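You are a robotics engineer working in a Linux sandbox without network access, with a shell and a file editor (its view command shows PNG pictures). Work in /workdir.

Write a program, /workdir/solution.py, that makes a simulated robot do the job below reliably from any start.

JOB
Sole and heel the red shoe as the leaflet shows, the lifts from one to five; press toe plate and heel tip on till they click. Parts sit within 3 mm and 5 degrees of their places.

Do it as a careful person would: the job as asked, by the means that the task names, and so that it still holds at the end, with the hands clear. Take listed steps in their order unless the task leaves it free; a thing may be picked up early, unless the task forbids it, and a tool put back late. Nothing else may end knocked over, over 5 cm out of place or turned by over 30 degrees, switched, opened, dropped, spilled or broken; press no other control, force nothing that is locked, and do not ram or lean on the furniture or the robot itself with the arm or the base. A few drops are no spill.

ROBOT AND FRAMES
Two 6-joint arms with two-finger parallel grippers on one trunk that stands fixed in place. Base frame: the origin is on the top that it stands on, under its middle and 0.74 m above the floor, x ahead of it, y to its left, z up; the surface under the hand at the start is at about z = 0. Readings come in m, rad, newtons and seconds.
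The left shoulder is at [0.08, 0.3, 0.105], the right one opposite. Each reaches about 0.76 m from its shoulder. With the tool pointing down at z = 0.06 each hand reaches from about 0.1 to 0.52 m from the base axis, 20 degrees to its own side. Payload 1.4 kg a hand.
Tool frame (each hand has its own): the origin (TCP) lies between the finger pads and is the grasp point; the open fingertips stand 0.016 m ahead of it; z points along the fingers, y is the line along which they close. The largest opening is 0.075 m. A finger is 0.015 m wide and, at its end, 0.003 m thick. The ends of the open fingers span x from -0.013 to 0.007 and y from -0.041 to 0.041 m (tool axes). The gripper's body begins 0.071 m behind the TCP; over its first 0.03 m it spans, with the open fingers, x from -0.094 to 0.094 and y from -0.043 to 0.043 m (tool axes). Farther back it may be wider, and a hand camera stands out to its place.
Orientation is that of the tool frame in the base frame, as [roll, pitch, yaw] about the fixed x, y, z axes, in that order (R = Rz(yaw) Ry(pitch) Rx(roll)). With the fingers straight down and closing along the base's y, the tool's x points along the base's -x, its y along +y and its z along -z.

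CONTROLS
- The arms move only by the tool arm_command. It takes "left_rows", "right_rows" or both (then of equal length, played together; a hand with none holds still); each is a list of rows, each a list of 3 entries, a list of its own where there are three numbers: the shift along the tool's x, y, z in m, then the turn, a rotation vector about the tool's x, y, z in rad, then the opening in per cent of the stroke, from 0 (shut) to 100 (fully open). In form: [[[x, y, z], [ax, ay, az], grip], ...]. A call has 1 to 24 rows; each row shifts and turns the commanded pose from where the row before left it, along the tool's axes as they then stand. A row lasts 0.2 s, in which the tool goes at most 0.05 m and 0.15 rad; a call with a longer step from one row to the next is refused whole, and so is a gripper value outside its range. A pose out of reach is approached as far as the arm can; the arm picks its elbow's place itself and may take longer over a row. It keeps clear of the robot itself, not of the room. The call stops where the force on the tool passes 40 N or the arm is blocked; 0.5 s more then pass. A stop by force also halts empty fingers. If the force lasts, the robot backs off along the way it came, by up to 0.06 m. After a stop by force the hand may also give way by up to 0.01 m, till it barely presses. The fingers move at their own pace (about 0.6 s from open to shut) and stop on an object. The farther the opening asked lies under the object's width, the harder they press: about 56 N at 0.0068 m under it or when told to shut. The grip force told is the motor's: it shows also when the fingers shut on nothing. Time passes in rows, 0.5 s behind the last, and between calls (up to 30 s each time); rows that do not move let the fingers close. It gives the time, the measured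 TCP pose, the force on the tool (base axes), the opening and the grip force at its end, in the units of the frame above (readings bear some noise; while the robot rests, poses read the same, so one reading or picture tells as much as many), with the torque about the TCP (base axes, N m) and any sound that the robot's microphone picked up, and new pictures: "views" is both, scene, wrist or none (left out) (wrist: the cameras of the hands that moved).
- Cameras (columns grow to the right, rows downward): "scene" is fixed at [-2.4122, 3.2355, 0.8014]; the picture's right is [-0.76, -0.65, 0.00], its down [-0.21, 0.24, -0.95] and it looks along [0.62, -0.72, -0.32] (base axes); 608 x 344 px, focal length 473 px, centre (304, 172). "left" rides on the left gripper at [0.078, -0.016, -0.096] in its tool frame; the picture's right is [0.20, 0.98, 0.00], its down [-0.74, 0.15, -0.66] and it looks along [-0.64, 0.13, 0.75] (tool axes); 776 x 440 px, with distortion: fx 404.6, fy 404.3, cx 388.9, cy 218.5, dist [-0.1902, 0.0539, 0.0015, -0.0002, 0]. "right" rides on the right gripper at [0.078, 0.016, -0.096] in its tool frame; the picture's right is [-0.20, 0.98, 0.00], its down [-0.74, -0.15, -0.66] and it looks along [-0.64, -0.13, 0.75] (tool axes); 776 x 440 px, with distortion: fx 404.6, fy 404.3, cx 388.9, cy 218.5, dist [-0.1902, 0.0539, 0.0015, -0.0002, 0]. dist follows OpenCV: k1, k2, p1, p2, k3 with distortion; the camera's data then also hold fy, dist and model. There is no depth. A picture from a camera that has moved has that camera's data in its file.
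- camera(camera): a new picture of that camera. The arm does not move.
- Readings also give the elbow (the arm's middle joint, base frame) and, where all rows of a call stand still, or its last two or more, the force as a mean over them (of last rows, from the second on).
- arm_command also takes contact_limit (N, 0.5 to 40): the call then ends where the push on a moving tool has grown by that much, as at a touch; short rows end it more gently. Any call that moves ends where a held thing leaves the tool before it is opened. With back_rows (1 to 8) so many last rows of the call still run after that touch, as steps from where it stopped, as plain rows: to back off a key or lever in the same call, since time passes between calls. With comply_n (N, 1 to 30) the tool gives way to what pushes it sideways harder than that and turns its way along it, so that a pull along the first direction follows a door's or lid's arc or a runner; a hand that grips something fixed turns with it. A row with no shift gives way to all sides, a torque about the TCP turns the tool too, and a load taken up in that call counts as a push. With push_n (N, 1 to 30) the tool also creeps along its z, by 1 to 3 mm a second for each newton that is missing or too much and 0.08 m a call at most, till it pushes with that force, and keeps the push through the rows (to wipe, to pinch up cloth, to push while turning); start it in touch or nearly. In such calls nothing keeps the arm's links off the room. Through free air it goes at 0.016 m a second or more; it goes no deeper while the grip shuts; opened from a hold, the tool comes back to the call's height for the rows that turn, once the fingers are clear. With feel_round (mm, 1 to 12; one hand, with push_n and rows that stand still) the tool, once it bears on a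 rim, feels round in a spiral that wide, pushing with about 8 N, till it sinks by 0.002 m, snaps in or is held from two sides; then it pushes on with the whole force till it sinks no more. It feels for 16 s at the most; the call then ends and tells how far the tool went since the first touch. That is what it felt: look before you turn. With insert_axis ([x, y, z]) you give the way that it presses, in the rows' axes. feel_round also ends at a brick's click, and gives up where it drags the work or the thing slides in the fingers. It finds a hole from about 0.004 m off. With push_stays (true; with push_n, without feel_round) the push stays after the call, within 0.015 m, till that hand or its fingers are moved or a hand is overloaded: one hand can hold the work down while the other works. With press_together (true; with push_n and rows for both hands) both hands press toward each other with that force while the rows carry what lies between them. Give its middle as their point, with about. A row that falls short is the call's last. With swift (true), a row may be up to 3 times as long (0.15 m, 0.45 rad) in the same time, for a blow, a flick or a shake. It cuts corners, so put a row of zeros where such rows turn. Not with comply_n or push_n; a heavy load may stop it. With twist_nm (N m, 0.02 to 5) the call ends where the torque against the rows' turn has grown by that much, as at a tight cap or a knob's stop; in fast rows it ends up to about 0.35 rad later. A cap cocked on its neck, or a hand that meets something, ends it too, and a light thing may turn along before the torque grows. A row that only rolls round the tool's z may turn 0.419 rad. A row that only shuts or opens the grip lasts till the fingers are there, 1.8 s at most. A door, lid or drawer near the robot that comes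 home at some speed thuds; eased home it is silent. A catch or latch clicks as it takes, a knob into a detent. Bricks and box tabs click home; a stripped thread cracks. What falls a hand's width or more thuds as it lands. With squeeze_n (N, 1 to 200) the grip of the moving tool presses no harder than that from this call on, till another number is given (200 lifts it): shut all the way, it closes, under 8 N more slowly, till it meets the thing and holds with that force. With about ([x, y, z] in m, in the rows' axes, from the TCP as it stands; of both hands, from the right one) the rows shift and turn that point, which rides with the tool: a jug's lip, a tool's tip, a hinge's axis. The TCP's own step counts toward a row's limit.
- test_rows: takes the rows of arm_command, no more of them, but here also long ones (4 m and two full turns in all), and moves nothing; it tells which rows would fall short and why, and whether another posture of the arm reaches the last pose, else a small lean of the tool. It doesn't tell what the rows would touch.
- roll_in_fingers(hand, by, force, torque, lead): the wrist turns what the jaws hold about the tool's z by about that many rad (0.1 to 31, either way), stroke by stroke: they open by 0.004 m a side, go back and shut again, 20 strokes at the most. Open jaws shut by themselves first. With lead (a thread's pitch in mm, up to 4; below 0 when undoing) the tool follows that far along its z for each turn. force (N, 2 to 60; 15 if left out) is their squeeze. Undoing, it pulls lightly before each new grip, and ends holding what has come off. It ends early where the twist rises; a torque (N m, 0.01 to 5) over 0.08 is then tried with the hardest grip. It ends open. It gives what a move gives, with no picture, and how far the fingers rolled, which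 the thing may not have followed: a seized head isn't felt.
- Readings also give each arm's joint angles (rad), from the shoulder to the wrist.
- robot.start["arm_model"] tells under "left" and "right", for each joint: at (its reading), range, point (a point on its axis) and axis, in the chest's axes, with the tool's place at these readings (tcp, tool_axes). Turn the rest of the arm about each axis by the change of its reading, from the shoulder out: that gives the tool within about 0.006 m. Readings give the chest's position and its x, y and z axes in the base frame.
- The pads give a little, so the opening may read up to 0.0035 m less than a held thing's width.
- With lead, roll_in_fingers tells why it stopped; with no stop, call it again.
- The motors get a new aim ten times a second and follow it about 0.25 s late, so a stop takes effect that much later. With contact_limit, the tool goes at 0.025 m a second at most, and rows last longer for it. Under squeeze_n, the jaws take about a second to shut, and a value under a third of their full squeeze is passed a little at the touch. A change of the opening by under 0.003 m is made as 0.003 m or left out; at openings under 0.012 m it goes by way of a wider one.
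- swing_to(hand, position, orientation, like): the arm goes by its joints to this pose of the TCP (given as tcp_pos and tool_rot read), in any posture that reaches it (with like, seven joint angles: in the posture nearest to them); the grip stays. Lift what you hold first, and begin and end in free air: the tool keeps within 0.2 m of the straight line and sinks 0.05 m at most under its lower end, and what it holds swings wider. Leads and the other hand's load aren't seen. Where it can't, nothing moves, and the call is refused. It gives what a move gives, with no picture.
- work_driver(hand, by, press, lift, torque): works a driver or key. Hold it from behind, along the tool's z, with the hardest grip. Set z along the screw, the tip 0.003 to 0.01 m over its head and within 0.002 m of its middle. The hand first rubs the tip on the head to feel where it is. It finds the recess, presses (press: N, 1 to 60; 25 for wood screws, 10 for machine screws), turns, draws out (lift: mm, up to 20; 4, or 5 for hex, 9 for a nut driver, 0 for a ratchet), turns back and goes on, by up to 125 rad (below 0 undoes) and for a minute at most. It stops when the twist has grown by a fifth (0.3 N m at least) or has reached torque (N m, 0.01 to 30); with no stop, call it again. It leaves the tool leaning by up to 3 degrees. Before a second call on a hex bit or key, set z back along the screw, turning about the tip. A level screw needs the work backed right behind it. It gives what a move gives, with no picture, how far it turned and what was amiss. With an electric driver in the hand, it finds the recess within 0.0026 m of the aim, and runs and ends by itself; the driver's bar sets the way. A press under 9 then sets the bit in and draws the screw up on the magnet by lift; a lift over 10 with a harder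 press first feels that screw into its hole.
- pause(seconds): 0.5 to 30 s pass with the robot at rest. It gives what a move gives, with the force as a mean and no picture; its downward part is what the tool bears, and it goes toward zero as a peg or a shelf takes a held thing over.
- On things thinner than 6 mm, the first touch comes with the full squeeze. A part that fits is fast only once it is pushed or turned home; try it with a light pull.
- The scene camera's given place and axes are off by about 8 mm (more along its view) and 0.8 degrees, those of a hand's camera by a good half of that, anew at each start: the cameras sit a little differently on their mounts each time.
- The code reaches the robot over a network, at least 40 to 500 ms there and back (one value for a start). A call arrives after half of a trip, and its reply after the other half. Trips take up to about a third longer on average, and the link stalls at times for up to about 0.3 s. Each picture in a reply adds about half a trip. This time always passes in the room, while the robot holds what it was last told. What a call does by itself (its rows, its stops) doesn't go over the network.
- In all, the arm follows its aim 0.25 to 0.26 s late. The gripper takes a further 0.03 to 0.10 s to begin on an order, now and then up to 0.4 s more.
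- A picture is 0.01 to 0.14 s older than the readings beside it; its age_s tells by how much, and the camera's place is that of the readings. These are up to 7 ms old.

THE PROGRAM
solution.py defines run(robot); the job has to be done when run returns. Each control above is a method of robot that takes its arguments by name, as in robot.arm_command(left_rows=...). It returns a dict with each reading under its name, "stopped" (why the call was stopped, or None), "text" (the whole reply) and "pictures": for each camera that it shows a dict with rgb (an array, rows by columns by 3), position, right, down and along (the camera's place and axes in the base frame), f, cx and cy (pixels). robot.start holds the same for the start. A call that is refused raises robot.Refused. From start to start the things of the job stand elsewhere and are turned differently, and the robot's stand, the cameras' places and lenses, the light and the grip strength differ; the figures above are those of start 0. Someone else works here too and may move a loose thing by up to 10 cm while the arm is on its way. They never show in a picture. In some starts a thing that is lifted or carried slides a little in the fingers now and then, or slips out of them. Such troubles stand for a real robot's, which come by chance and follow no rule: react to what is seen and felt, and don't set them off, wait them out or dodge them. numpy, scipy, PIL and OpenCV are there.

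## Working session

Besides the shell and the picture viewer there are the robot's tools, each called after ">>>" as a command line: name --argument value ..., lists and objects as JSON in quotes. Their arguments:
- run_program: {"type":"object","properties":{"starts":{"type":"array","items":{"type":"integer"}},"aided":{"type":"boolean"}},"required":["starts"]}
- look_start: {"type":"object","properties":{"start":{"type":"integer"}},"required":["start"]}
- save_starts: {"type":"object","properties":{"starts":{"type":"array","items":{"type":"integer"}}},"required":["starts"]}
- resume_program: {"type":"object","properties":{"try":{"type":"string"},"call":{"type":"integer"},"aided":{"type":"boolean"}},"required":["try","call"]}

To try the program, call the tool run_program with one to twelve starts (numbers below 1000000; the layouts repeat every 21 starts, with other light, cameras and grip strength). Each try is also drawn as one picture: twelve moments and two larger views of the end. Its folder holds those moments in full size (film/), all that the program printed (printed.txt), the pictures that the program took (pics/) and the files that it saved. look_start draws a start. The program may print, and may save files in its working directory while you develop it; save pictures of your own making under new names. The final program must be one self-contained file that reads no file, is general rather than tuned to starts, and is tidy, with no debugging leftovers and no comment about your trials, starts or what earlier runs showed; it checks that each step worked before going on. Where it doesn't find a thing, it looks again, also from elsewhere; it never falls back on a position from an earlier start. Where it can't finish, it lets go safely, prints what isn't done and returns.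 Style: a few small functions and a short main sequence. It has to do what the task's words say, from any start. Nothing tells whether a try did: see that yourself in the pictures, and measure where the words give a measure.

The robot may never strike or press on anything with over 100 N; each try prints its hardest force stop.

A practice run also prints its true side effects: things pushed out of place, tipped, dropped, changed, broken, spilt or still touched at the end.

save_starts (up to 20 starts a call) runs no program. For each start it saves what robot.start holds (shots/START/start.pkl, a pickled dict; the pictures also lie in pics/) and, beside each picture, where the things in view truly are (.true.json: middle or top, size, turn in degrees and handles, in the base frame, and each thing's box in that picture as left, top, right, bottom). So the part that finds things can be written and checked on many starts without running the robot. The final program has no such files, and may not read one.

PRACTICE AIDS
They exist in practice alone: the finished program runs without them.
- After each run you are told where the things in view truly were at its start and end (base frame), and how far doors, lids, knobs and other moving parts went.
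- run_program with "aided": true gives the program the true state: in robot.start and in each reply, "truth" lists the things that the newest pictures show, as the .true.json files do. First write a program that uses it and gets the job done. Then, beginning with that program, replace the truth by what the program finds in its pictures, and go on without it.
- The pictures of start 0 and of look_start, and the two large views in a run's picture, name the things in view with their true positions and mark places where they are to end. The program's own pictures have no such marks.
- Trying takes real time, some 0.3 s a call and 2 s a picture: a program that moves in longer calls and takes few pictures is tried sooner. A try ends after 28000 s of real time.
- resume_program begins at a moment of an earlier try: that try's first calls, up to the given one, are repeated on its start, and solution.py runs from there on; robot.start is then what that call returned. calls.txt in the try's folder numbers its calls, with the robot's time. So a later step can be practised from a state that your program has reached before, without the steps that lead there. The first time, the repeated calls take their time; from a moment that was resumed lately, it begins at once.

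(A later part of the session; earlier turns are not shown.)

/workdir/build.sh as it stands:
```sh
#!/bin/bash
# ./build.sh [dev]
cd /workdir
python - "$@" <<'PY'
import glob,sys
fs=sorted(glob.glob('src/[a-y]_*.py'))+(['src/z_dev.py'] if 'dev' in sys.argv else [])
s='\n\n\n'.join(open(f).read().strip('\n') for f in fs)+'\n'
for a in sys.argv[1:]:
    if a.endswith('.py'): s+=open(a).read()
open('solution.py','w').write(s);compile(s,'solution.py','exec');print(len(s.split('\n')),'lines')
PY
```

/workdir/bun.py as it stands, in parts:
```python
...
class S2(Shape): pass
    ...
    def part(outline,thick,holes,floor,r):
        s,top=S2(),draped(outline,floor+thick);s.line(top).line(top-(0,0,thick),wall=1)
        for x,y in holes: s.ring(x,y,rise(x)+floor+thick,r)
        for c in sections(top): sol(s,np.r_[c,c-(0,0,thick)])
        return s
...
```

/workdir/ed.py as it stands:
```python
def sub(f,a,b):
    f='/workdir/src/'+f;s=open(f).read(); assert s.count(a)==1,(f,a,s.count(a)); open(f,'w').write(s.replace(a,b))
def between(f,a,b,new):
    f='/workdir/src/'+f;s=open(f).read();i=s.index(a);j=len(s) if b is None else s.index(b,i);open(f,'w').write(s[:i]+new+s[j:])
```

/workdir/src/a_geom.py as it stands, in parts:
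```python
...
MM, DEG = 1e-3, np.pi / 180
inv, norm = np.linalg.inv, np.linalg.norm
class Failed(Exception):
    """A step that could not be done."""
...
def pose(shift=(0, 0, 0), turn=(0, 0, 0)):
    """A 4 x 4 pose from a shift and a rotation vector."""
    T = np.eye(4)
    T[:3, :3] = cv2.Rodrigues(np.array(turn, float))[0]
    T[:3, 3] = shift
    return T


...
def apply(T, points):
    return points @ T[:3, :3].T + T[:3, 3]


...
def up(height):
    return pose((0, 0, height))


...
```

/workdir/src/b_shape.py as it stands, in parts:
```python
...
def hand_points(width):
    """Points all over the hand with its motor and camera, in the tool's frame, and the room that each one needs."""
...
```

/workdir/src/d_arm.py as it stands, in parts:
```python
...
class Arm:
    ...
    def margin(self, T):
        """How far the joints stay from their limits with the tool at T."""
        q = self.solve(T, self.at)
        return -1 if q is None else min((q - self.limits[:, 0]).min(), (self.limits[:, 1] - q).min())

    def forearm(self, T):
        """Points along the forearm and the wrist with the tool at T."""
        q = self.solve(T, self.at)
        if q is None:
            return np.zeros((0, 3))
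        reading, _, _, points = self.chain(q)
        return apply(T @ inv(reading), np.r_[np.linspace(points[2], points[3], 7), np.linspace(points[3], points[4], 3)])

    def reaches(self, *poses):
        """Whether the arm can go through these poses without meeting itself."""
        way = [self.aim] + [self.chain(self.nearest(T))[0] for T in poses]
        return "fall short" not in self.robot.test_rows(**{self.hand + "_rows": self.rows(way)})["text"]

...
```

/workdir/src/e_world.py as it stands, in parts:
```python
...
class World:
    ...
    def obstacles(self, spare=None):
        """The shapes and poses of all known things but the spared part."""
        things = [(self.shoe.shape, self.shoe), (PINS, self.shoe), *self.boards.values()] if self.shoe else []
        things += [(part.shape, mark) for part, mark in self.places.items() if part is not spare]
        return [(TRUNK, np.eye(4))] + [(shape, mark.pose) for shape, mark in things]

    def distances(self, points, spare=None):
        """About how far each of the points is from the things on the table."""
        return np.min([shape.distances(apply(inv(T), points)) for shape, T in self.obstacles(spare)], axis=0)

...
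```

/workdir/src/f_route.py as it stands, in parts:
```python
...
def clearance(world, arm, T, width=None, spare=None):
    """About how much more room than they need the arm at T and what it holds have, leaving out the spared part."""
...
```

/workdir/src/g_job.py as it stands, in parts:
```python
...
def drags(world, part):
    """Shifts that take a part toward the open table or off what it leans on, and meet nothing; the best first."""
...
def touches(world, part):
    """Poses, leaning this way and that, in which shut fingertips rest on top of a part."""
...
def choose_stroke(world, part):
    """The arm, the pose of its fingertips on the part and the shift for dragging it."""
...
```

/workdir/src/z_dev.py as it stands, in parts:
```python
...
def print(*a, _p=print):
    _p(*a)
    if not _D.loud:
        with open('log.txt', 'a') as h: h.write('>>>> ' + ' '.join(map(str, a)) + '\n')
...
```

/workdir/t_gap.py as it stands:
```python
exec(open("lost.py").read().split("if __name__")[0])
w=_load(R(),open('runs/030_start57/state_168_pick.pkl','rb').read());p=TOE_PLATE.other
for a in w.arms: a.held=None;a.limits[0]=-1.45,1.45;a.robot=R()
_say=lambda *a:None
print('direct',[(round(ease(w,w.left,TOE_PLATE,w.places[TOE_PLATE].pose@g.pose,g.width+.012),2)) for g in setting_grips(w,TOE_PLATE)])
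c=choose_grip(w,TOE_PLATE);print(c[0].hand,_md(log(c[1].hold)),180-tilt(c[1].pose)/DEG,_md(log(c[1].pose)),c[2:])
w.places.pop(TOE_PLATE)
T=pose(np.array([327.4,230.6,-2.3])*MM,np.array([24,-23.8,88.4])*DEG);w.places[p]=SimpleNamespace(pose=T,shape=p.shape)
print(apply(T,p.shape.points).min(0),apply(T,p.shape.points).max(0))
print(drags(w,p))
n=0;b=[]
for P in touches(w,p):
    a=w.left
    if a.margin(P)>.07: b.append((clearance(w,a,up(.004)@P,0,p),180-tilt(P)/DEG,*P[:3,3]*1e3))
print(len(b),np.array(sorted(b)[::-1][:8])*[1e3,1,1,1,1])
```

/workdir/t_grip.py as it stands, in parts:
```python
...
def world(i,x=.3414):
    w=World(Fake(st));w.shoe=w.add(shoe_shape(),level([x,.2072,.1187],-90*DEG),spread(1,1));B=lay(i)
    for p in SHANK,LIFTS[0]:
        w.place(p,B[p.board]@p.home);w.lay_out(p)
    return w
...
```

>>> resume_program --try "029_start37" --call 406 --aided true

```text
start 37: the program ran to its end; ended at 666 s after 69 calls; force stops 0; side effects: none; picture: runs/036_start37/film.png
truly, at the start (base frame, m): cork filler middle [0.331, 0.356, 0.022], turned -79.0 degrees; leather sole middle [0.426, 0.43, 0.04], turned -79.0 degrees; heel lift middle [0.25, -0.163, 0.023], turned -110.0 degrees; heel lift middle [0.201, -0.048, 0.023], turned -110.0 degrees; heel lift middle [0.17, -0.136, 0.023], turned -110.0 degrees; heel lift middle [0.28, -0.078, 0.023], turned -110.0 degrees; toe plate middle [0.342, 0.297, 0.022], turned -79.0 degrees; parts board middle [0.368, 0.418, 0.027], turned -79.0 degrees; leaflet middle [0.625, 0.188, 0.133], turned -89.0 degrees; parts board middle [0.264, -0.123, 0.01], turned -110.0 degrees
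truly, at the end (base frame, m): shank middle [0.309, 0.46, 0.039], turned -79.0 degrees; cork filler middle [0.331, 0.356, 0.022], turned -79.0 degrees; leather sole middle [0.426, 0.43, 0.04], turned -79.0 degrees; heel lift middle [0.25, -0.163, 0.023], turned -110.0 degrees; heel lift middle [0.199, 0.096, 0.003], turned 180.0 degrees; heel lift middle [0.361, -0.106, 0.023], turned -110.0 degrees; heel lift middle [0.201, 0.159, 0.003], turned 140.0 degrees; toe plate middle [0.342, 0.297, 0.022], turned -79.0 degrees; rubber heel tip middle [0.14, 0.039, 0.003], turned 180.0 degrees; parts board middle [0.264, -0.123, 0.01], turned -110.0 degrees; parts board middle [0.368, 0.418, 0.027], turned -79.0 degrees; knurled nut middle [0.215, 0.79, 0.007], turned -180.0 degrees
AT -1 [302.8 215.6  11.2  -3.6  33.2 159.3] [0.302, 0.218, 0.013] 157
Something is in the hand's way at the heel tip.
AT -1 [302.7 215.6  11.3  -4.2  33.  159.4] [0.302, 0.218, 0.013] 157
DONE
cpu 19
```

>>> resume_program --try "030_start57" --call 194 --aided true

```text
start 57: the program ran to its end; ended at 607 s after 124 calls; force stops 0; side effects: none; picture: runs/037_start57/film.png
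truly, at the start (base frame, m): leather sole middle [0.351, 0.362, 0.04], turned -83.0 degrees; heel lift middle [0.447, -0.077, 0.023], turned -101.0 degrees; rubber heel tip middle [0.43, -0.169, 0.023], turned -101.0 degrees; parts board middle [0.293, 0.355, 0.027], turned -83.0 degrees; leaflet middle [0.564, 0.243, 0.133], turned -83.0 degrees; parts board middle [0.354, -0.11, 0.01], turned -101.0 degrees
truly, at the end (base frame, m): leather sole middle [0.339, 0.115, 0.139], turned -90.0 degrees; heel lift middle [0.347, -0.151, 0.023], turned -101.0 degrees; heel lift middle [0.447, -0.077, 0.023], turned -101.0 degrees; heel lift middle [0.263, -0.137, 0.023], turned -101.0 degrees; heel lift middle [0.363, -0.063, 0.023], turned -101.0 degrees; toe plate middle [0.281, 0.226, 0.002], turned 92.0 degrees; rubber heel tip middle [0.43, -0.169, 0.023], turned -101.0 degrees; parts board middle [0.292, 0.371, 0.027], turned -83.0 degrees; parts board middle [0.354, -0.11, 0.01], turned -101.0 degrees; leaflet middle [0.564, 0.243, 0.133], turned -83.0 degrees
AT -1 [319.6 228.2   6.9  29.6 -23.6  87.7] [0.324, 0.227, 0.01] 146
AT -1 [304.4 227.3   7.4   0.3  -0.2  88.7] [0.309, 0.227, 0.01] 174
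AT -1 [305.1 228.4   7.   26.6 -19.7  87.2] [0.309, 0.226, 0.01] 147
AT -1 [307.7 237.9   4.9  28.  -25.   94.4] [0.311, 0.236, 0.008] 146
AT -1 [276.7 227.1  -0.3   0.1  -0.1  91.4] [0.281, 0.226, 0.002] 180
Traceback (most recent call last):
  File "solution.py", line 1793, in run
    try: _run(_Robot(robot))
         ~~~~^^^^^^^^^^^^^^^
  File "solution.py", line 1804, in _run
    _go(_load(robot, _z.decompress(_b.b64decode(d))))
    ~~~^^^^^^^^^^^^^^^^^^^^^^^^^^^^^^^^^^^^^^^^^^^^^^
  File "solution.py", line 1814, in _go
    if not c: rake(world,side);continue
              ~~~~^^^^^^^^^^^^
  File "solution.py", line 1753, in g
    r = f(world, *a, **k)
  File "solution.py", line 1361, in rake
    (arm, T, shift), mark = choose_stroke(world, part), world.places[part]
                            ~~~~~~~~~~~~~^^^^^^^^^^^^^
  File "solution.py", line 1753, in g
    r = f(world, *a, **k)
  File "solution.py", line 1355, in choose_stroke
    raise Failed(f"the {part.name} lies out of reach")
<run_path>.Failed: the toe plate lies out of reach
Traceback (most recent call last):
  File "solution.py", line 1793, in run
    try: _run(_Robot(robot))
         ~~~~^^^^^^^^^^^^^^^
  File "solution.py", line 1804, in _run
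    _go(_load(robot, _z.decompress(_b.b64decode(d))))
    ~~~^^^^^^^^^^^^^^^^^^^^^^^^^^^^^^^^^^^^^^^^^^^^^^
  File "solution.py", line 1814, in _go
    if not c: rake(world,side);continue
              ~~~~^^^^^^^^^^^^
  File "solution.py", line 1753, in g
    r = f(world, *a, **k)
  File "solution.py", line 1361, in rake
    (arm, T, shift), mark = choose_stroke(world, part), world.places[part]
                            ~~~~~~~~~~~~~^^^^^^^^^^^^^
  File "solution.py", line 1753, in g
    r = f(world, *a, **k)
  File "solution.py", line 1355, in choose_stroke
    raise Failed(f"the {part.name} lies out of reach")
<run_path>.Failed: the toe plate lies out of reach

cpu 160
```

```bash
cd /workdir; for r in runs/036_* runs/037_*; do echo == $r; grep -av "^  File\|^    " $r/log.txt | cut -c1-190; done
```

```text
== runs/036_start37
[0 0s] seek heel tip
[2 567s]   look l shoe:0.77/0.6/0.6 shank:0.84/0.6/1.4 corkf:0.74/0.6/0.5 sole:0.90/0.8/0.5 toepl:0.80/0.8/1.0 lift2~:0.97/1.0/0.3 lift5:0.95/0.9/0.5 loc [-0.1  0.3  0.1] F [ 3.1 -0.7  2.2] 
[2 567s] confirm heel tip~
[4 572s]   look l shoe:0.75/0.7/0.6 shank:0.77/0.7/1.4 corkf:0.78/0.7/0.7 sole:0.90/0.9/0.6 toepl:0.79/0.7/1.0 heelt~:0.76/0.6/0.7 loc [ 0.2 -0.4 -0.1] F [-1.4  0.  -0.4] 
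[4 572s]    confirm -> <<run_path>.Arm object at 0x7f303eb1a7b0>
[5 572s]   look l shoe:0.75/0.7/0.6 shank:0.78/0.7/1.4 corkf:0.78/0.7/0.7 sole:0.90/0.9/0.6 toepl:0.79/0.7/1.0 heelt~:0.77/0.6/0.7 loc [ 0.2 -0.4 -0.1] F [-1.4  0.  -0.4] 
[5 572s] confirm heel tip~ 
[7 580s]   look l shoe:0.72/0.5/0.6 corkf:0.78/0.8/0.8 sole:0.81/0.6/0.4 toepl:0.87/0.8/1.4 lift2~:0.94/0.9/1.3 lift5:0.85/0.9/1.4 heelt~:0.81/0.8/1.0 loc [-0.1 -0.3  0.2] F [-1.2 -1.1  0.4]
[7 580s]    confirm -> <<run_path>.Arm object at 0x7f303eb1a7b0>
[7 580s]   FOUND heel tip -1 [302.8 215.6  11.2  -3.6  33.2 159.3] truth [0.302, 0.218, 0.013] 157
>>>> AT -1 [302.8 215.6  11.2  -3.6  33.2 159.3] [0.302, 0.218, 0.013] 157
[7 580s] choose_grip heel tip~
[8 580s]   grip left tilt 35 [ 19.5   0.    0.    0.    0.  180. ] (np.float64(0.05018057142857142), False) at [302.8 215.6  11.2  -3.6  33.2 159.3]
[8 580s] pick left heel tip~  
[11 585s]   look l corkf:0.89/0.8/0.8 toepl:0.91/0.8/1.2 heelt~:0.73/0.6/1.0 loc [-0.2 -0.1  0.1] F [ 1.3 -1.1  2.1] 
[13 587s]   look l heelt~:0.75/0.7/1.0 loc [0.  0.2 0. ] F [0.1 1.4 2.7] 
[16 591s]   look l heelt~:0.77/0.6/1.0 loc [ 0.  -0.2  0.2] F [ 0.3 -1.4  2.2] 
[17 592s]    !! stopped in row 1 (left hand): the force on the tool changed by as much as w []
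>>>> Something is in the hand's way at the heel tip.
[17 592s] recover
[20 596s] confirm heel tip~
[22 599s]   look l shoe:0.76/0.7/0.6 shank:0.82/0.8/1.4 corkf:0.78/0.6/1.0 sole:0.90/0.8/0.6 toepl:0.79/0.7/0.6 heelt~:0.88/0.7/1.0 loc [ 0.1 -0.3 -0.3] F [1.  0.9 1.7] 
[22 599s]    confirm -> <<run_path>.Arm object at 0x7f303eb1a7b0>
>>>> AT -1 [302.7 215.6  11.3  -4.2  33.  159.4] [0.302, 0.218, 0.013] 157
[22 599s] choose_grip heel tip~
[23 599s]   grip left tilt 37 [ 19.5   0.    0.    0.    0.  180. ] (np.float64(0.05018057142857142), False) at [302.7 215.6  11.3  -4.2  33.  159.4]
[23 599s] pick left heel tip~  
[26 605s]   look l corkf:0.81/0.7/1.0 toepl:0.77/0.5/1.2 heelt~:0.74/0.6/1.0 loc [-0.3 -0.1  0.1] F [ 2.2 -1.4  2.1] 
[28 607s]   look l heelt~:0.74/0.5/1.0 loc [-0.3  0.2 -0.2] F [-0.2  2.   2.4] 
[31 611s]   look l heelt~:0.75/0.6/1.0 loc [-0.1 -0.3  0.1] F [ 1.7 -0.5  1.8] 
[32 612s]    !! stopped in row 1 (left hand): the force on the tool changed by as much as w []
[33 612s]   look l heelt~:0.70/0.4/1.0 loc [-0.2 -0.1 -0. ] F [-3.4 -0.8  2.2] 
[34 614s]    !! stopped in row 1 (left hand): the force on the tool changed by as much as w []
[35 614s]   look l heelt~:0.72/0.4/1.0 loc [-0.  -0.3  0. ] F [-0.9 -1.2  2.6] 
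[36 615s]    !! stopped in row 1 (left hand): the force on the tool changed by as much as w []
[37 615s]   look l heelt~:0.69/0.3/1.0 loc [-0.1 -0.  -0. ] F [-3.4  1.4  3.2] 
[39 616s]   look l heelt~:0.68/0.3/1.0 loc [-0.4 -0.1 -0.3] F [-1.4  1.2  7.8] 
[41 617s]   look l heelt~:0.71/0.5/1.0 loc [-0.8  0.1 -0.8] F [-4.5  3.1 12.2] 
[44 621s]   held 0.66/0.9 moved [-0.2  0.4  0.3  0.2 -0.2  0.4] w 0.0359
[44 621s]   look l  loc [0. 0. 0.] F [ 0.4 -0.9 -2.4] 
[44 621s] turn_over left
[47 633s]   look r shoe:0.59/0.3/0.4 heelt:0.65/0.4/0.9 loc [-0.6  0.3 -0.1] F [ 0.3 -0.3  1.4] 
[49 636s]   look r shoe:0.79/0.8/0.7 heelt:0.65/0.4/1.0 loc [-0.1  0.1  0. ] F [-2.7 -0.8 -2.1] 
[51 638s]   look r shoe:0.80/0.7/0.7 heelt:0.68/0.4/1.0 loc [-1.  -0.2 -0.3] F [-0.9 -3.3 -1.5] 
[53 639s]   look r shoe:0.82/0.7/0.8 heelt:0.72/0.4/1.0 loc [-0.6 -0.2 -0.2] F [-1.7 -3.4 -0.8] 
[58 648s] set_down right
[59 652s] choose_berth right
[61 652s]   berth [140.  40.   1.   0.  -0. 180.]
[63 659s]     check 0.43/0.8 False [ 0.1 -0.3  0.5 -0.2 -0.3 -1. ]
[63 659s]     check 0.43/0.8 False [ 0.1 -0.3  0.5 -0.2 -0.3 -1. ]
[63 659s]   held 0.43/0.8 moved [ 0.1 -0.3  0.5 -0.2 -0.3 -1. ] w 0.0513
[63 659s]   look r lift2~:0.92/0.7/0.7 lift5:0.82/0.6/0.7 loc [-0.  -0.7 -0.2] F [-0.3 -1.2  1.2] 
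[65 662s]    !! stopped in row 4 (right hand): the force on the tool changed by as much as  []
[65 662s] let_go right
[69 666s]   look r lift2~:0.94/0.9/1.1 lift5:0.83/0.7/1.0 heelt:0.96/0.9/1.0 loc [ 0.1 -0.3  0.2] F [ 0.3 -0.2 -2.2] 
>>>> DONE
>>>> cpu 19
== runs/037_start57
[0 0s] confirm toe plate
[2 254s]   look l shoe:0.81/0.8/0.4 loc [0.  0.2 0.1] F [ 1.2 -0.9  1.2] 
[4 256s]   look l shoe:0.82/0.8/0.5 lift2:0.94/0.9/1.0 loc [0.1 0.1 0.3] F [ 2.1 -0.1  0.1] 
[6 261s]   look l shoe:0.85/0.7/0.2 loc [ 0.2 -0.   0. ] F [-0.9 -0.2  1.4] 
[8 267s]   look l shoe:0.82/0.8/0.4 lift2:0.92/0.9/0.7 loc [ 0.  -0.3  0.2] F [-2.5  0.  -2. ] 
[8 267s]    confirm -> None
[8 267s] seek toe plate
[10 271s]   look l shoe:0.75/0.7/0.5 loc [-0.1  0.5  0. ] F [-1.7  1.5 -1.8] 
[12 280s]   look l shoe:0.78/0.8/0.6 loc [-0.1 -0.3  0.1] F [ 2.5 -1.6  2. ] 
[14 288s]   look l shoe:0.82/0.7/0.4 lift2:0.98/1.0/0.2 loc [ 0.  -0.1  0.1] F [ 2.3 -0.2  1. ] 
[16 295s]   look l shoe:0.78/0.7/0.3 loc [0.  0.1 0. ] F [-3.4 -1.  -1.5] 
[18 304s]   look l shoe:0.76/0.7/1.2 lift2:0.97/1.0/0.6 loc [-0.2  0.  -0. ] F [1.4 0.7 0.3] 
[20 311s]   look l shoe:0.85/0.7/0.5 lift1:0.87/0.8/1.3 lift2:0.96/0.9/1.3 lift4:0.82/0.4/0.4 lift5:0.92/0.9/1.1 loc [0.1 0.5 0. ] F [0.5 1.  2.4] 
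[20 311s] confirm toe plate
[22 319s]   look l shoe:0.75/0.7/0.7 toepl:0.73/0.6/1.2 loc [-0.1  0.2  0.1] F [-2.9  0.7 -2.1] 
[22 319s]    confirm -> <<run_path>.Arm object at 0x7fc33fb19a90>
[23 319s]   look l shoe:0.74/0.7/0.7 toepl:0.75/0.7/1.2 loc [-0.   0.2  0.1] F [-2.9  0.7 -2.1] 
[23 319s] confirm toe plate~ 
[25 330s]   look l shoe:0.80/0.7/0.6 lift2:0.93/0.8/0.7 toepl~:0.81/0.7/1.3 loc [-0.3 -0.4 -0.3] F [0.  0.3 1.3] 
[25 330s]    confirm -> <<run_path>.Arm object at 0x7fc33fb19a90>
[25 330s]   FOUND toe plate -1 [319.6 228.2   6.9  29.6 -23.6  87.7] truth [0.324, 0.227, 0.01] 146
>>>> AT -1 [319.6 228.2   6.9  29.6 -23.6  87.7] [0.324, 0.227, 0.01] 146
[25 330s] choose_grip toe plate~
[25 330s]   NO GRIP [319.6 228.2   6.9  29.6 -23.6  87.7]
[25 330s] rake toe plate~
[25 330s] choose_stroke toe plate~
[26 330s]   stroke left tilt 29 [0.31 0.24 0.03] [-0.03  0.    0.  ]
[29 346s]   look l shoe:0.80/0.8/0.4 toepl~:0.82/0.8/1.2 loc [-0.2 -0.1  0.3] F [1.6 0.1 1.5] 
[31 348s]   look l shoe:0.82/0.7/0.3 toepl~:0.83/0.7/0.9 loc [-0.5 -0.1  0.1] F [-0.7  1.   2.4] 
[33 350s]   look l shoe:0.63/0.7/0.2 toepl~:0.87/0.8/0.9 loc [-0.4  0.   0.2] F [-0.7  1.2  1.6] 
[40 365s] seek toe plate
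[42 368s]   look l shoe:0.81/0.7/0.6 loc [ 0.3 -0.2  0.2] F [-0.5  0.2  2.3] 
[42 368s] confirm toe plate~
[44 376s]   look l shoe:0.78/0.7/0.5 toepl~:0.84/0.7/1.1 loc [-0.2  0.2 -0. ] F [ 3.5 -0.5  0.7] 
[44 376s]    confirm -> <<run_path>.Arm object at 0x7fc33fb19a90>
[45 376s]   look l shoe:0.78/0.7/0.5 toepl~:0.83/0.7/1.1 loc [-0.1  0.2  0. ] F [ 3.5 -0.5  0.7] 
[45 376s] confirm toe plate~ 
[47 388s]   look l shoe:0.73/0.6/0.7 lift2:0.87/0.6/0.9 toepl~:0.75/0.7/1.1 loc [ 0.1  0.1 -0. ] F [ 1.1 -0.5  1.8] 
[47 388s]    confirm -> <<run_path>.Arm object at 0x7fc33fb19a90>
[47 388s]   FOUND toe plate -1 [304.4 227.3   7.4   0.3  -0.2  88.7] truth [0.309, 0.227, 0.01] 174
>>>> AT -1 [304.4 227.3   7.4   0.3  -0.2  88.7] [0.309, 0.227, 0.01] 174
[47 388s] choose_grip toe plate~
[47 388s]   NO GRIP [304.4 227.3   7.4   0.3  -0.2  88.7]
[47 388s] rake toe plate~
[47 388s] choose_stroke toe plate~
[49 388s]   stroke left tilt 44 [0.3  0.24 0.03] [-0.03 -0.05  0.  ]
[52 406s]   look l shoe:0.61/0.7/0.5 toepl~:0.88/0.9/1.2 loc [-0.1 -0.4 -0. ] F [0.8 0.6 1.7] 
[54 408s]   look l shoe:0.73/0.6/0.3 toepl~:0.89/0.8/1.2 loc [ 0.4 -0.7 -0.1] F [-0.5 -0.7  1.8] 
[56 410s]   look l toepl~:0.90/0.9/1.2 loc [ 0.1 -0.1  0.1] F [-0.1 -0.9  2. ] 
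[63 428s] seek toe plate
[65 431s]   look l shoe:0.78/0.8/0.7 lift2:0.96/1.0/1.3 lift3:0.93/0.9/0.7 lift5:0.91/0.9/1.3 loc [ 0.2 -0.3  0.1] F [0.  0.1 1.4] 
[67 441s]   look l shoe:0.84/0.8/0.3 lift5:0.90/0.8/0.9 loc [-0.1 -0.  -0.1] F [ 0.5 -0.9  1.5] 
[69 448s]   look l shoe:0.86/0.8/0.5 lift1:0.85/0.8/1.3 lift2:0.95/0.9/1.3 lift4:0.87/0.6/0.4 lift5:0.92/0.9/0.9 loc [ 0.2 -0.3  0.2] F [ 2.4 -2.8  3.3] 
[69 448s] confirm toe plate~
[71 457s]   look l shoe:0.80/0.7/0.6 toepl~:0.82/0.8/1.2 loc [0.2 0.2 0.1] F [ 1.6 -0.1  2.3] 
[71 457s]    confirm -> <<run_path>.Arm object at 0x7fc33fb19a90>
[72 457s]   look l shoe:0.78/0.7/0.6 toepl~:0.83/0.8/1.2 loc [0.1 0.1 0.2] F [ 1.6 -0.1  2.3] 
[72 457s] confirm toe plate~ 
[74 469s]   look l shoe:0.73/0.6/0.6 lift2:0.85/0.7/1.1 loc [-0.   0.2 -0. ] F [0.1 0.8 2.1] 
[76 475s]   look l shoe:0.81/0.8/0.6 toepl~:0.85/0.8/0.9 loc [-0.1  0.3 -0.1] F [-1.3  1.4 -0.6] 
[76 475s]    confirm -> <<run_path>.Arm object at 0x7fc33fb19a90>
[76 475s]   FOUND toe plate -1 [305.1 228.4   7.   26.6 -19.7  87.2] truth [0.309, 0.226, 0.01] 147
>>>> AT -1 [305.1 228.4   7.   26.6 -19.7  87.2] [0.309, 0.226, 0.01] 147
[76 475s] choose_grip toe plate~
[76 475s]   NO GRIP [305.1 228.4   7.   26.6 -19.7  87.2]
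[76 475s] rake toe plate~
[76 475s] choose_stroke toe plate~
[77 475s]   stroke left tilt 46 [0.28 0.23 0.03] [0.03 0.   0.  ]
[80 492s]   look l shoe:0.73/0.7/0.5 toepl~:0.88/0.8/1.0 loc [ 0.4 -0.3  0.1] F [ 1.6 -0.4  1.7] 
[82 494s]   look l shoe:0.81/0.7/0.3 toepl~:0.89/0.8/1.0 loc [ 1.  -0.4  0. ] F [-0.1 -0.7  1.7] 
[84 496s]   look l shoe:0.83/0.6/0.2 toepl~:0.85/0.7/0.9 loc [ 0.6 -0.2 -0.1] F [-1.1 -0.7  2.9] 
[91 512s] seek toe plate
[93 515s]   look l shoe:0.77/0.7/0.6 loc [ 0.2 -0.3  0.1] F [ 1.5 -0.6  1.6] 
[93 515s] confirm toe plate~
[95 523s]   look l shoe:0.79/0.7/0.5 toepl~:0.89/0.8/1.2 loc [ 0.1 -0.   0. ] F [ 2.  -0.7  2.9] 
[95 523s]    confirm -> <<run_path>.Arm object at 0x7fc33fb19a90>
[96 523s]   look l shoe:0.79/0.7/0.5 toepl~:0.91/0.8/1.2 loc [ 0.1 -0.   0. ] F [ 2.  -0.7  2.9] 
[96 523s] confirm toe plate~ 
[98 532s]   look l shoe:0.74/0.6/0.6 lift2:0.91/0.8/1.3 loc [0.  0.1 0.1] F [-0.1 -0.5  1.9] 
[100 537s]   look l shoe:0.78/0.7/0.6 toepl~:0.87/0.8/1.1 loc [-0.2  0.4 -0. ] F [ 1.6 -1.2  1. ] 
[100 537s]    confirm -> <<run_path>.Arm object at 0x7fc33fb19a90>
[100 537s]   FOUND toe plate -1 [307.7 237.9   4.9  28.  -25.   94.4] truth [0.311, 0.236, 0.008] 146
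>>>> AT -1 [307.7 237.9   4.9  28.  -25.   94.4] [0.311, 0.236, 0.008] 146
[100 537s] choose_grip toe plate~
[100 537s]   NO GRIP [307.7 237.9   4.9  28.  -25.   94.4]
[100 537s] rake toe plate~
[100 537s] choose_stroke toe plate~
[102 537s]   stroke left tilt 33 [0.31 0.24 0.03] [-0.06 -0.02  0.  ]
[106 562s]   look l shoe:0.69/0.7/0.6 loc [0.  0.4 0. ] F [2.4 0.3 2. ] 
[108 564s]   look l shoe:0.54/0.4/0.4 loc [0.  0.3 0.1] F [-0.1 -0.1  2.8] 
[110 567s]   look l  loc [0. 0. 0.] F [-0.8 -0.1  2.3] 
[117 586s] seek toe plate
[119 589s]   look l shoe:0.79/0.6/0.6 lift2:0.98/1.0/0.3 lift5:0.94/0.9/0.6 loc [0.  0.3 0.1] F [-0.5  0.4  0.8] 
[119 589s] confirm toe plate~
[121 597s]   look l shoe:0.82/0.8/0.5 toepl~:0.83/0.8/1.1 loc [ 0.  -0.1  0.2] F [ 0.1 -0.3  1.6] 
[121 597s]    confirm -> <<run_path>.Arm object at 0x7fc33fb19a90>
[122 597s]   look l shoe:0.81/0.8/0.5 toepl~:0.83/0.8/1.1 loc [ 0.1 -0.1  0.2] F [ 0.1 -0.3  1.6] 
[122 597s] confirm toe plate~ 
[124 607s]   look l shoe:0.76/0.8/0.5 toepl~:0.67/0.6/1.3 loc [0.1 0.3 0. ] F [-0.4  0.2  1. ] 
[124 607s]    confirm -> <<run_path>.Arm object at 0x7fc33fb19a90>
[124 607s]   FOUND toe plate -1 [276.7 227.1  -0.3   0.1  -0.1  91.4] truth [0.281, 0.226, 0.002] 180
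>>>> AT -1 [276.7 227.1  -0.3   0.1  -0.1  91.4] [0.281, 0.226, 0.002] 180
[124 607s] choose_grip toe plate~
[124 607s]   NO GRIP [276.7 227.1  -0.3   0.1  -0.1  91.4]
[124 607s] rake toe plate~
[124 607s] choose_stroke toe plate~
>>>> Traceback (most recent call last):
<run_path>.Failed: the toe plate lies out of reach

>>>> cpu 160
```

```bash
cd /workdir && sed -i '/^print(.direct/d;/^c=choose_grip/d' t_gap.py && sed -i 's/\[327.4,230.6,-2.3\]/[276.7,227.1,-.3]/;s/\[24,-23.8,88.4\]/[0,0,91.4]/' t_gap.py && OMP_NUM_THREADS=1 python t_gap.py
```

```text
[ 0.25  0.21 -0.  ] [0.3  0.24 0.  ]
[array([-0.03, -0.05,  0.  ]), array([-0.05, -0.04,  0.  ]), array([-0.01, -0.06,  0.  ]), array([-0.06, -0.02,  0.  ]), array([ 0.01, -0.06,  0.  ]), array([-0.02, -0.03,  0.  ]), array([-0.02, -0.02,  0.  ]), array([-0.01, -0.03,  0.  ]), array([-0.03, -0.01,  0.  ]), array([ 0.01, -0.03,  0.  ]), array([ 0.03, -0.05,  0.  ]), array([ 0.02, -0.03,  0.  ])]
1428 [[  0.03  37.74 262.2  214.88  20.87]
 [ -0.23  39.31 277.73 217.83  19.06]
 [ -0.43  47.64 274.2  217.98  19.88]
 [ -0.58  41.19 291.42 220.2   20.45]
 [ -0.63  34.98 278.1  220.33  21.11]
 [ -0.71  42.6  274.67 222.61  20.43]
 [ -0.73  31.42 271.79 218.24  19.2 ]
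 [ -0.79  28.02 265.49 217.6   21.39]]
```

```bash
cd /workdir && cat >> t_gap.py <<'E'
best=max((P for P in touches(w,p) if w.left.margin(P)>.07),key=lambda P:clearance(w,w.left,up(.004)@P,0,p))
pts,need=hand_points(0.);X=apply(up(.004)@best,pts)
for s,T in w.obstacles(p):
    d=s.distances(apply(inv(T),X))-need;k=d.argmin();print(len(s.solids),T[:3,3].round(3),round(d[k]*1e3,1),pts[k]*1e3,X[k]*1e3)
print((X[:,2]-need).min(), w.distances(w.left.forearm(best),p))
for s,T in w.obstacles(p)[3:5]:
    for _,_,c in s.solids: print(apply(T,c).min(0)*1e3,apply(T,c).max(0)*1e3)
E
OMP_NUM_THREADS=1 python t_gap.py | tail -32
```

```text
 [ -0.43  47.64 274.2  217.98  19.88]
 [ -0.58  41.19 291.42 220.2   20.45]
 [ -0.63  34.98 278.1  220.33  21.11]
 [ -0.71  42.6  274.67 222.61  20.43]
 [ -0.73  31.42 271.79 218.24  19.2 ]
 [ -0.79  28.02 265.49 217.6   21.39]]
6 [0. 0. 0.] 22.4 [ 100.     38.   -103.17] [118.45 181.49  42.42]
12 [0.34 0.21 0.12] 5.0 [-85.17 -45.   -65.17] [303.72 197.46 132.1 ]
2 [0.34 0.21 0.12] 21.0 [-94.   -45.   -65.17] [309.63 201.27 137.45]
7 [ 0.34 -0.15  0.02] 97.3 [100. -38. -84.] [165.71 119.49  34.31]
7 [0.23 0.41 0.03] 0.0 [ 4.03  3.2  13.75] [265.79 219.06  11.26]
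1 [ 0.34 -0.15  0.02] 288.0 [ 76.67 -38.   -84.  ] [181.33 129.54  48.42]
1 [ 0.27 -0.05  0.02] 165.3 [ 86.67 -38.   -84.  ] [174.63 125.23  42.37]
1 [ 0.44 -0.08  0.02] 271.4 [-49.83 -45.   -62.  ] [281.86 182.95 108.22]
1 [ 0.26 -0.14  0.02] 239.9 [100. -38. -84.] [165.71 119.49  34.31]
1 [ 0.36 -0.06  0.02] 217.7 [ 12. -45. -62.] [240.47 156.3   70.81]
1 [ 0.42 -0.17  0.02] 346.3 [ 12. -45. -62.] [240.47 156.3   70.81]
0.006376253966824898 [0.23 0.21 0.19 0.17 0.15 0.13 0.11 0.11 0.09 0.09]
[ 208.22 -221.63   -0.07] [487.77  -0.21   9.95]
[257.48 -68.46   0.18] [289.68 -29.93  20.46]
[340.84 -85.04   0.57] [373.05 -46.51  20.86]
[ 424.21 -101.62    0.97] [456.42 -63.08  21.25]
[ 239.53 -158.69    0.62] [ 271.74 -120.16   20.91]
[ 322.9  -175.27    1.02] [ 355.1  -136.74   21.31]
[ 406.26 -191.85    1.42] [ 438.47 -153.32   21.7 ]
[159.95 211.39   0.4 ] [420.24 497.78  10.04]
[320.43 419.4    0.65] [359.12 463.4   20.9 ]
[332.93 276.01   1.44] [379.84 330.99  55.75]
[210.89 435.62   0.58] [246.26 452.82  20.67]
[222.68 347.3    1.15] [257.23 357.75  55.2 ]
[232.24 283.29   1.42] [261.26 312.41  21.58]
[239.37 229.58   1.8 ] [268.91 247.04  21.9 ]
```

```bash
cd /workdir && python - <<'E'
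from ed import *
between('g_job.py','def choose_stroke','def rake','''def choose_stroke(world, part):
    """The arm, the pose of its fingertips on the part and the shift for dragging it."""
    def fits(T):
        return arm.margin(T) > 0.07 and clearance(world, arm, up(0.004) @ T, 0, part) > spare

    shifts, stroke = drags(world, part), None
    for spare in 2 * MM, -1.5 * MM:
        for T, arm in product(touches(world, part), world.arms):
            if shifts and norm(T[:3, 3] - arm.points[0]) < 0.57 and all(fits(T @ up(-back)) for back in (0, 0.025, 0.05)):
                for k, shift in enumerate(shifts):
                    way = [pose(shift / 2) @ T, pose(shift) @ T, pose(shift) @ T @ up(-0.04)]
                    if all(map(fits, way)) and arm.reaches(T @ up(-0.05), T, *way):
                        shifts, stroke = shifts[:k], (arm, T, shift)
                        break
        if stroke:
            return stroke
    raise Failed(f"the {part.name} lies out of reach")


''')
E
echo 'print(choose_stroke(w,p))' >> t_gap.py; OMP_NUM_THREADS=1 python t_gap.py | tail -5; ./build.sh dev
```

```text
[239.37 229.58   1.8 ] [268.91 247.04  21.9 ]
(<new.Arm object at 0x7f58e5898830>, array([[-0.47, -0.49,  0.73,  0.28],
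       [-0.7 ,  0.72,  0.03,  0.22],
       [-0.54, -0.5 , -0.68,  0.02],
       [ 0.  ,  0.  ,  0.  ,  1.  ]]), array([-0.03, -0.05,  0.  ]))
1799 lines
```

>>> run_program --starts '[63,64,65,66,67,68,69,70]' --aided true

```text
start 63: the program ran to its end; ended at 974 s after 859 calls; force stops 0; side effects: none; picture: runs/038_start63/film.png
truly, at the start (base frame, m): leather sole middle [0.345, 0.419, 0.04], turned -74.0 degrees; heel lift middle [0.423, -0.196, 0.023], turned -99.0 degrees; heel lift middle [0.52, -0.119, 0.023], turned -99.0 degrees; heel lift middle [0.436, -0.107, 0.023], turned -99.0 degrees; rubber heel tip middle [0.506, -0.212, 0.023], turned -99.0 degrees; leaflet middle [0.577, 0.304, 0.133], turned -87.0 degrees; parts board middle [0.289, 0.402, 0.027], turned -74.0 degrees; parts board middle [0.429, -0.155, 0.01], turned -99.0 degrees
truly, at the end (base frame, m): leather sole middle [0.339, 0.115, 0.139], turned -90.0 degrees; heel lift middle [0.341, 0.2, 0.127], turned -90.0 degrees; heel lift middle [0.341, 0.199, 0.133], turned -90.0 degrees; heel lift middle [0.341, 0.198, 0.139], turned -90.0 degrees; heel lift middle [0.341, 0.197, 0.145], turned -90.0 degrees; heel lift middle [0.341, 0.197, 0.151], turned -90.0 degrees; rubber heel tip middle [0.341, 0.196, 0.158], turned -89.0 degrees; parts board middle [0.289, 0.402, 0.027], turned -74.0 degrees; parts board middle [0.429, -0.155, 0.01], turned -99.0 degrees; leaflet middle [0.577, 0.304, 0.133], turned -87.0 degrees
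The toe plate slipped from the fingers.
The fingers missed the heel tip.
cpu 142

start 64: the program ran to its end; ended at 725 s after 655 calls; force stops 0; side effects: none; picture: runs/038_start64/film.png
truly, at the start (base frame, m): leather sole middle [0.401, 0.406, 0.04], turned -76.0 degrees; heel lift middle [0.386, -0.195, 0.023], turned -113.0 degrees; heel lift middle [0.499, -0.145, 0.023], turned -113.0 degrees; heel lift middle [0.421, -0.112, 0.023], turned -113.0 degrees; rubber heel tip middle [0.463, -0.231, 0.023], turned -113.0 degrees; parts board middle [0.344, 0.392, 0.027], turned -76.0 degrees; parts board middle [0.402, -0.157, 0.01], turned -113.0 degrees; leaflet middle [0.61, 0.215, 0.133], turned -93.0 degrees
truly, at the end (base frame, m): leather sole middle [0.339, 0.115, 0.139], turned -90.0 degrees; heel lift middle [0.341, 0.2, 0.127], turned -90.0 degrees; heel lift middle [0.341, 0.199, 0.133], turned -90.0 degrees; heel lift middle [0.341, 0.199, 0.139], turned -90.0 degrees; heel lift middle [0.341, 0.198, 0.145], turned -90.0 degrees; heel lift middle [0.341, 0.197, 0.151], turned -91.0 degrees; rubber heel tip middle [0.341, 0.196, 0.158], turned -90.0 degrees; parts board middle [0.344, 0.392, 0.027], turned -76.0 degrees; parts board middle [0.402, -0.157, 0.01], turned -113.0 degrees; leaflet middle [0.61, 0.215, 0.133], turned -93.0 degrees
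cpu 101

start 65: the program ran to its end; ended at 738 s after 637 calls; force stops 0; side effects: none; picture: runs/038_start65/film.png
truly, at the start (base frame, m): leather sole middle [0.393, 0.405, 0.04], turned -102.0 degrees; heel lift middle [0.44, -0.192, 0.023], turned -98.0 degrees; heel lift middle [0.368, -0.09, 0.023], turned -98.0 degrees; heel lift middle [0.536, -0.113, 0.023], turned -98.0 degrees; heel lift middle [0.355, -0.183, 0.023], turned -98.0 degrees; heel lift middle [0.452, -0.103, 0.023], turned -98.0 degrees; rubber heel tip middle [0.524, -0.206, 0.023], turned -98.0 degrees; parts board middle [0.335, 0.418, 0.027], turned -102.0 degrees; parts board middle [0.445, -0.151, 0.01], turned -98.0 degrees; leaflet middle [0.612, 0.226, 0.133], turned -89.0 degrees
truly, at the end (base frame, m): leather sole middle [0.339, 0.115, 0.139], turned -90.0 degrees; heel lift middle [0.341, 0.199, 0.127], turned -90.0 degrees; heel lift middle [0.341, 0.199, 0.133], turned -90.0 degrees; heel lift middle [0.341, 0.198, 0.139], turned -90.0 degrees; heel lift middle [0.341, 0.198, 0.145], turned -90.0 degrees; heel lift middle [0.341, 0.197, 0.151], turned -90.0 degrees; rubber heel tip middle [0.341, 0.196, 0.158], turned -90.0 degrees; parts board middle [0.335, 0.418, 0.027], turned -102.0 degrees; parts board middle [0.445, -0.151, 0.01], turned -98.0 degrees; leaflet middle [0.612, 0.226, 0.133], turned -89.0 degrees
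cpu 105

start 66: the program ran to its end; ended at 862 s after 690 calls; force stops 0; side effects: none; picture: runs/038_start66/film.png
truly, at the start (base frame, m): cork filler middle [0.256, 0.359, 0.022], turned -111.0 degrees; leather sole middle [0.376, 0.371, 0.04], turned -111.0 degrees; heel lift middle [0.319, -0.195, 0.023], turned -122.0 degrees; heel lift middle [0.294, -0.072, 0.023], turned -122.0 degrees; heel lift middle [0.439, -0.162, 0.023], turned -122.0 degrees; heel lift middle [0.245, -0.152, 0.023], turned -122.0 degrees; heel lift middle [0.366, -0.119, 0.023], turned -122.0 degrees; toe plate middle [0.235, 0.303, 0.022], turned -111.0 degrees; rubber heel tip middle [0.389, -0.242, 0.023], turned -122.0 degrees; parts board middle [0.321, 0.392, 0.027], turned -111.0 degrees; leaflet middle [0.599, 0.28, 0.133], turned -89.0 degrees; parts board middle [0.341, -0.159, 0.01], turned -122.0 degrees
truly, at the end (base frame, m): leather sole middle [0.339, 0.115, 0.139], turned -90.0 degrees; heel lift middle [0.341, 0.2, 0.127], turned -90.0 degrees; heel lift middle [0.341, 0.199, 0.133], turned -90.0 degrees; heel lift middle [0.341, 0.198, 0.139], turned -90.0 degrees; heel lift middle [0.341, 0.198, 0.145], turned -90.0 degrees; heel lift middle [0.341, 0.197, 0.151], turned -90.0 degrees; toe plate middle [0.336, 0.014, 0.16], turned -90.0 degrees; rubber heel tip middle [0.341, 0.196, 0.158], turned -90.0 degrees; parts board middle [0.321, 0.392, 0.027], turned -111.0 degrees; parts board middle [0.341, -0.159, 0.01], turned -122.0 degrees; leaflet middle [0.599, 0.28, 0.133], turned -89.0 degrees
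The toe plate is not where it was.
cpu 126

start 67: the program ran to its end; ended at 919 s after 681 calls; force stops 0; side effects: none; picture: runs/038_start67/film.png
truly, at the start (base frame, m): cork filler middle [0.255, 0.349, 0.022], turned -99.0 degrees; leather sole middle [0.37, 0.385, 0.04], turned -99.0 degrees; heel lift middle [0.362, -0.167, 0.023], turned -91.0 degrees; heel lift middle [0.279, -0.073, 0.023], turned -91.0 degrees; heel lift middle [0.449, -0.078, 0.023], turned -91.0 degrees; heel lift middle [0.276, -0.166, 0.023], turned -91.0 degrees; heel lift middle [0.364, -0.077, 0.023], turned -91.0 degrees; toe plate middle [0.245, 0.289, 0.022], turned -99.0 degrees; rubber heel tip middle [0.446, -0.171, 0.023], turned -91.0 degrees; parts board middle [0.311, 0.394, 0.027], turned -99.0 degrees; parts board middle [0.362, -0.125, 0.01], turned -91.0 degrees; leaflet middle [0.621, 0.104, 0.133], turned -92.0 degrees
truly, at the end (base frame, m): leather sole middle [0.339, 0.115, 0.139], turned -90.0 degrees; heel lift middle [0.341, 0.199, 0.127], turned -90.0 degrees; heel lift middle [0.341, 0.199, 0.133], turned -90.0 degrees; heel lift middle [0.341, 0.199, 0.139], turned -90.0 degrees; heel lift middle [0.341, 0.198, 0.145], turned -90.0 degrees; heel lift middle [0.341, 0.197, 0.151], turned -90.0 degrees; rubber heel tip middle [0.341, 0.196, 0.158], turned -90.0 degrees; parts board middle [0.311, 0.394, 0.027], turned -99.0 degrees; parts board middle [0.362, -0.125, 0.01], turned -91.0 degrees
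The lift 1 is not where it was.
cpu 106

start 68: the program ran to its end; ended at 1076 s after 888 calls; force stops 0; side effects: none; picture: runs/038_start68/film.png
truly, at the start (base frame, m): leather sole middle [0.341, 0.355, 0.04], turned -88.0 degrees; heel lift middle [0.23, -0.149, 0.023], turned -96.0 degrees; heel lift middle [0.156, -0.049, 0.023], turned -96.0 degrees; heel lift middle [0.324, -0.069, 0.023], turned -96.0 degrees; heel lift middle [0.145, -0.142, 0.023], turned -96.0 degrees; leaflet middle [0.547, 0.242, 0.133], turned -89.0 degrees; parts board middle [0.283, 0.353, 0.027], turned -88.0 degrees; parts board middle [0.235, -0.108, 0.01], turned -96.0 degrees
truly, at the end (base frame, m): leather sole middle [0.339, 0.115, 0.139], turned -90.0 degrees; heel lift middle [0.341, 0.2, 0.127], turned -90.0 degrees; heel lift middle [0.341, 0.199, 0.133], turned -90.0 degrees; heel lift middle [0.341, 0.199, 0.139], turned -90.0 degrees; heel lift middle [0.341, 0.198, 0.145], turned -89.0 degrees; heel lift middle [0.341, 0.197, 0.151], turned -90.0 degrees; rubber heel tip middle [0.341, 0.196, 0.158], turned -90.0 degrees; parts board middle [0.283, 0.353, 0.027], turned -88.0 degrees; parts board middle [0.235, -0.108, 0.01], turned -96.0 degrees; leaflet middle [0.547, 0.242, 0.133], turned -89.0 degrees
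The heel tip slipped from the fingers.
The fingers missed the heel tip.
The heel tip slipped from the fingers.
The fingers missed the heel tip.
The fingers missed the heel tip.
The fingers missed the heel tip.
cpu 152

start 69: the program ran to its end; ended at 852 s after 654 calls; force stops 0; side effects: none; picture: runs/038_start69/film.png
truly, at the start (base frame, m): cork filler middle [0.256, 0.314, 0.022], turned -75.0 degrees; leather sole middle [0.346, 0.394, 0.04], turned -75.0 degrees; heel lift middle [0.278, -0.15, 0.023], turned -73.0 degrees; heel lift middle [0.169, -0.088, 0.023], turned -73.0 degrees; heel lift middle [0.332, -0.038, 0.023], turned -73.0 degrees; heel lift middle [0.197, -0.177, 0.023], turned -73.0 degrees; heel lift middle [0.251, -0.064, 0.023], turned -73.0 degrees; toe plate middle [0.271, 0.256, 0.022], turned -75.0 degrees; rubber heel tip middle [0.36, -0.127, 0.023], turned -73.0 degrees; parts board middle [0.289, 0.378, 0.027], turned -75.0 degrees; leaflet middle [0.571, 0.149, 0.133], turned -94.0 degrees; parts board middle [0.265, -0.11, 0.01], turned -73.0 degrees
truly, at the end (base frame, m): leather sole middle [0.339, 0.115, 0.139], turned -90.0 degrees; heel lift middle [0.341, 0.199, 0.127], turned -90.0 degrees; heel lift middle [0.341, 0.199, 0.133], turned -90.0 degrees; heel lift middle [0.341, 0.198, 0.139], turned -90.0 degrees; heel lift middle [0.341, 0.198, 0.145], turned -90.0 degrees; heel lift middle [0.341, 0.197, 0.151], turned -90.0 degrees; toe plate middle [0.336, 0.014, 0.16], turned -90.0 degrees; rubber heel tip middle [0.341, 0.196, 0.158], turned -90.0 degrees; parts board middle [0.289, 0.378, 0.027], turned -75.0 degrees; parts board middle [0.265, -0.11, 0.01], turned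 -73.0 degrees; leaflet middle [0.571, 0.149, 0.133], turned -94.0 degrees
The toe plate slipped from the fingers.
The toe plate slipped from the fingers.
cpu 115

start 70: the program ran to its end; ended at 959 s after 777 calls; force stops 0; side effects: none; picture: runs/038_start70/film.png
truly, at the start (base frame, m): leather sole middle [0.372, 0.407, 0.04], turned -93.0 degrees; leaflet middle [0.562, 0.273, 0.133], turned -89.0 degrees; parts board middle [0.313, 0.41, 0.027], turned -93.0 degrees; parts board middle [0.21, -0.084, 0.01], turned -84.0 degrees
truly, at the end (base frame, m): leather sole middle [0.289, 0.115, 0.139], turned -90.0 degrees; heel lift middle [0.291, 0.2, 0.127], turned -90.0 degrees; heel lift middle [0.291, 0.199, 0.133], turned -90.0 degrees; heel lift middle [0.291, 0.198, 0.139], turned -90.0 degrees; heel lift middle [0.291, 0.197, 0.145], turned -90.0 degrees; heel lift middle [0.291, 0.197, 0.151], turned -90.0 degrees; rubber heel tip middle [0.291, 0.196, 0.158], turned -89.0 degrees; parts board middle [0.313, 0.41, 0.027], turned -93.0 degrees; parts board middle [0.21, -0.084, 0.01], turned -84.0 degrees; leaflet middle [0.562, 0.273, 0.133], turned -89.0 degrees
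cpu 133
```

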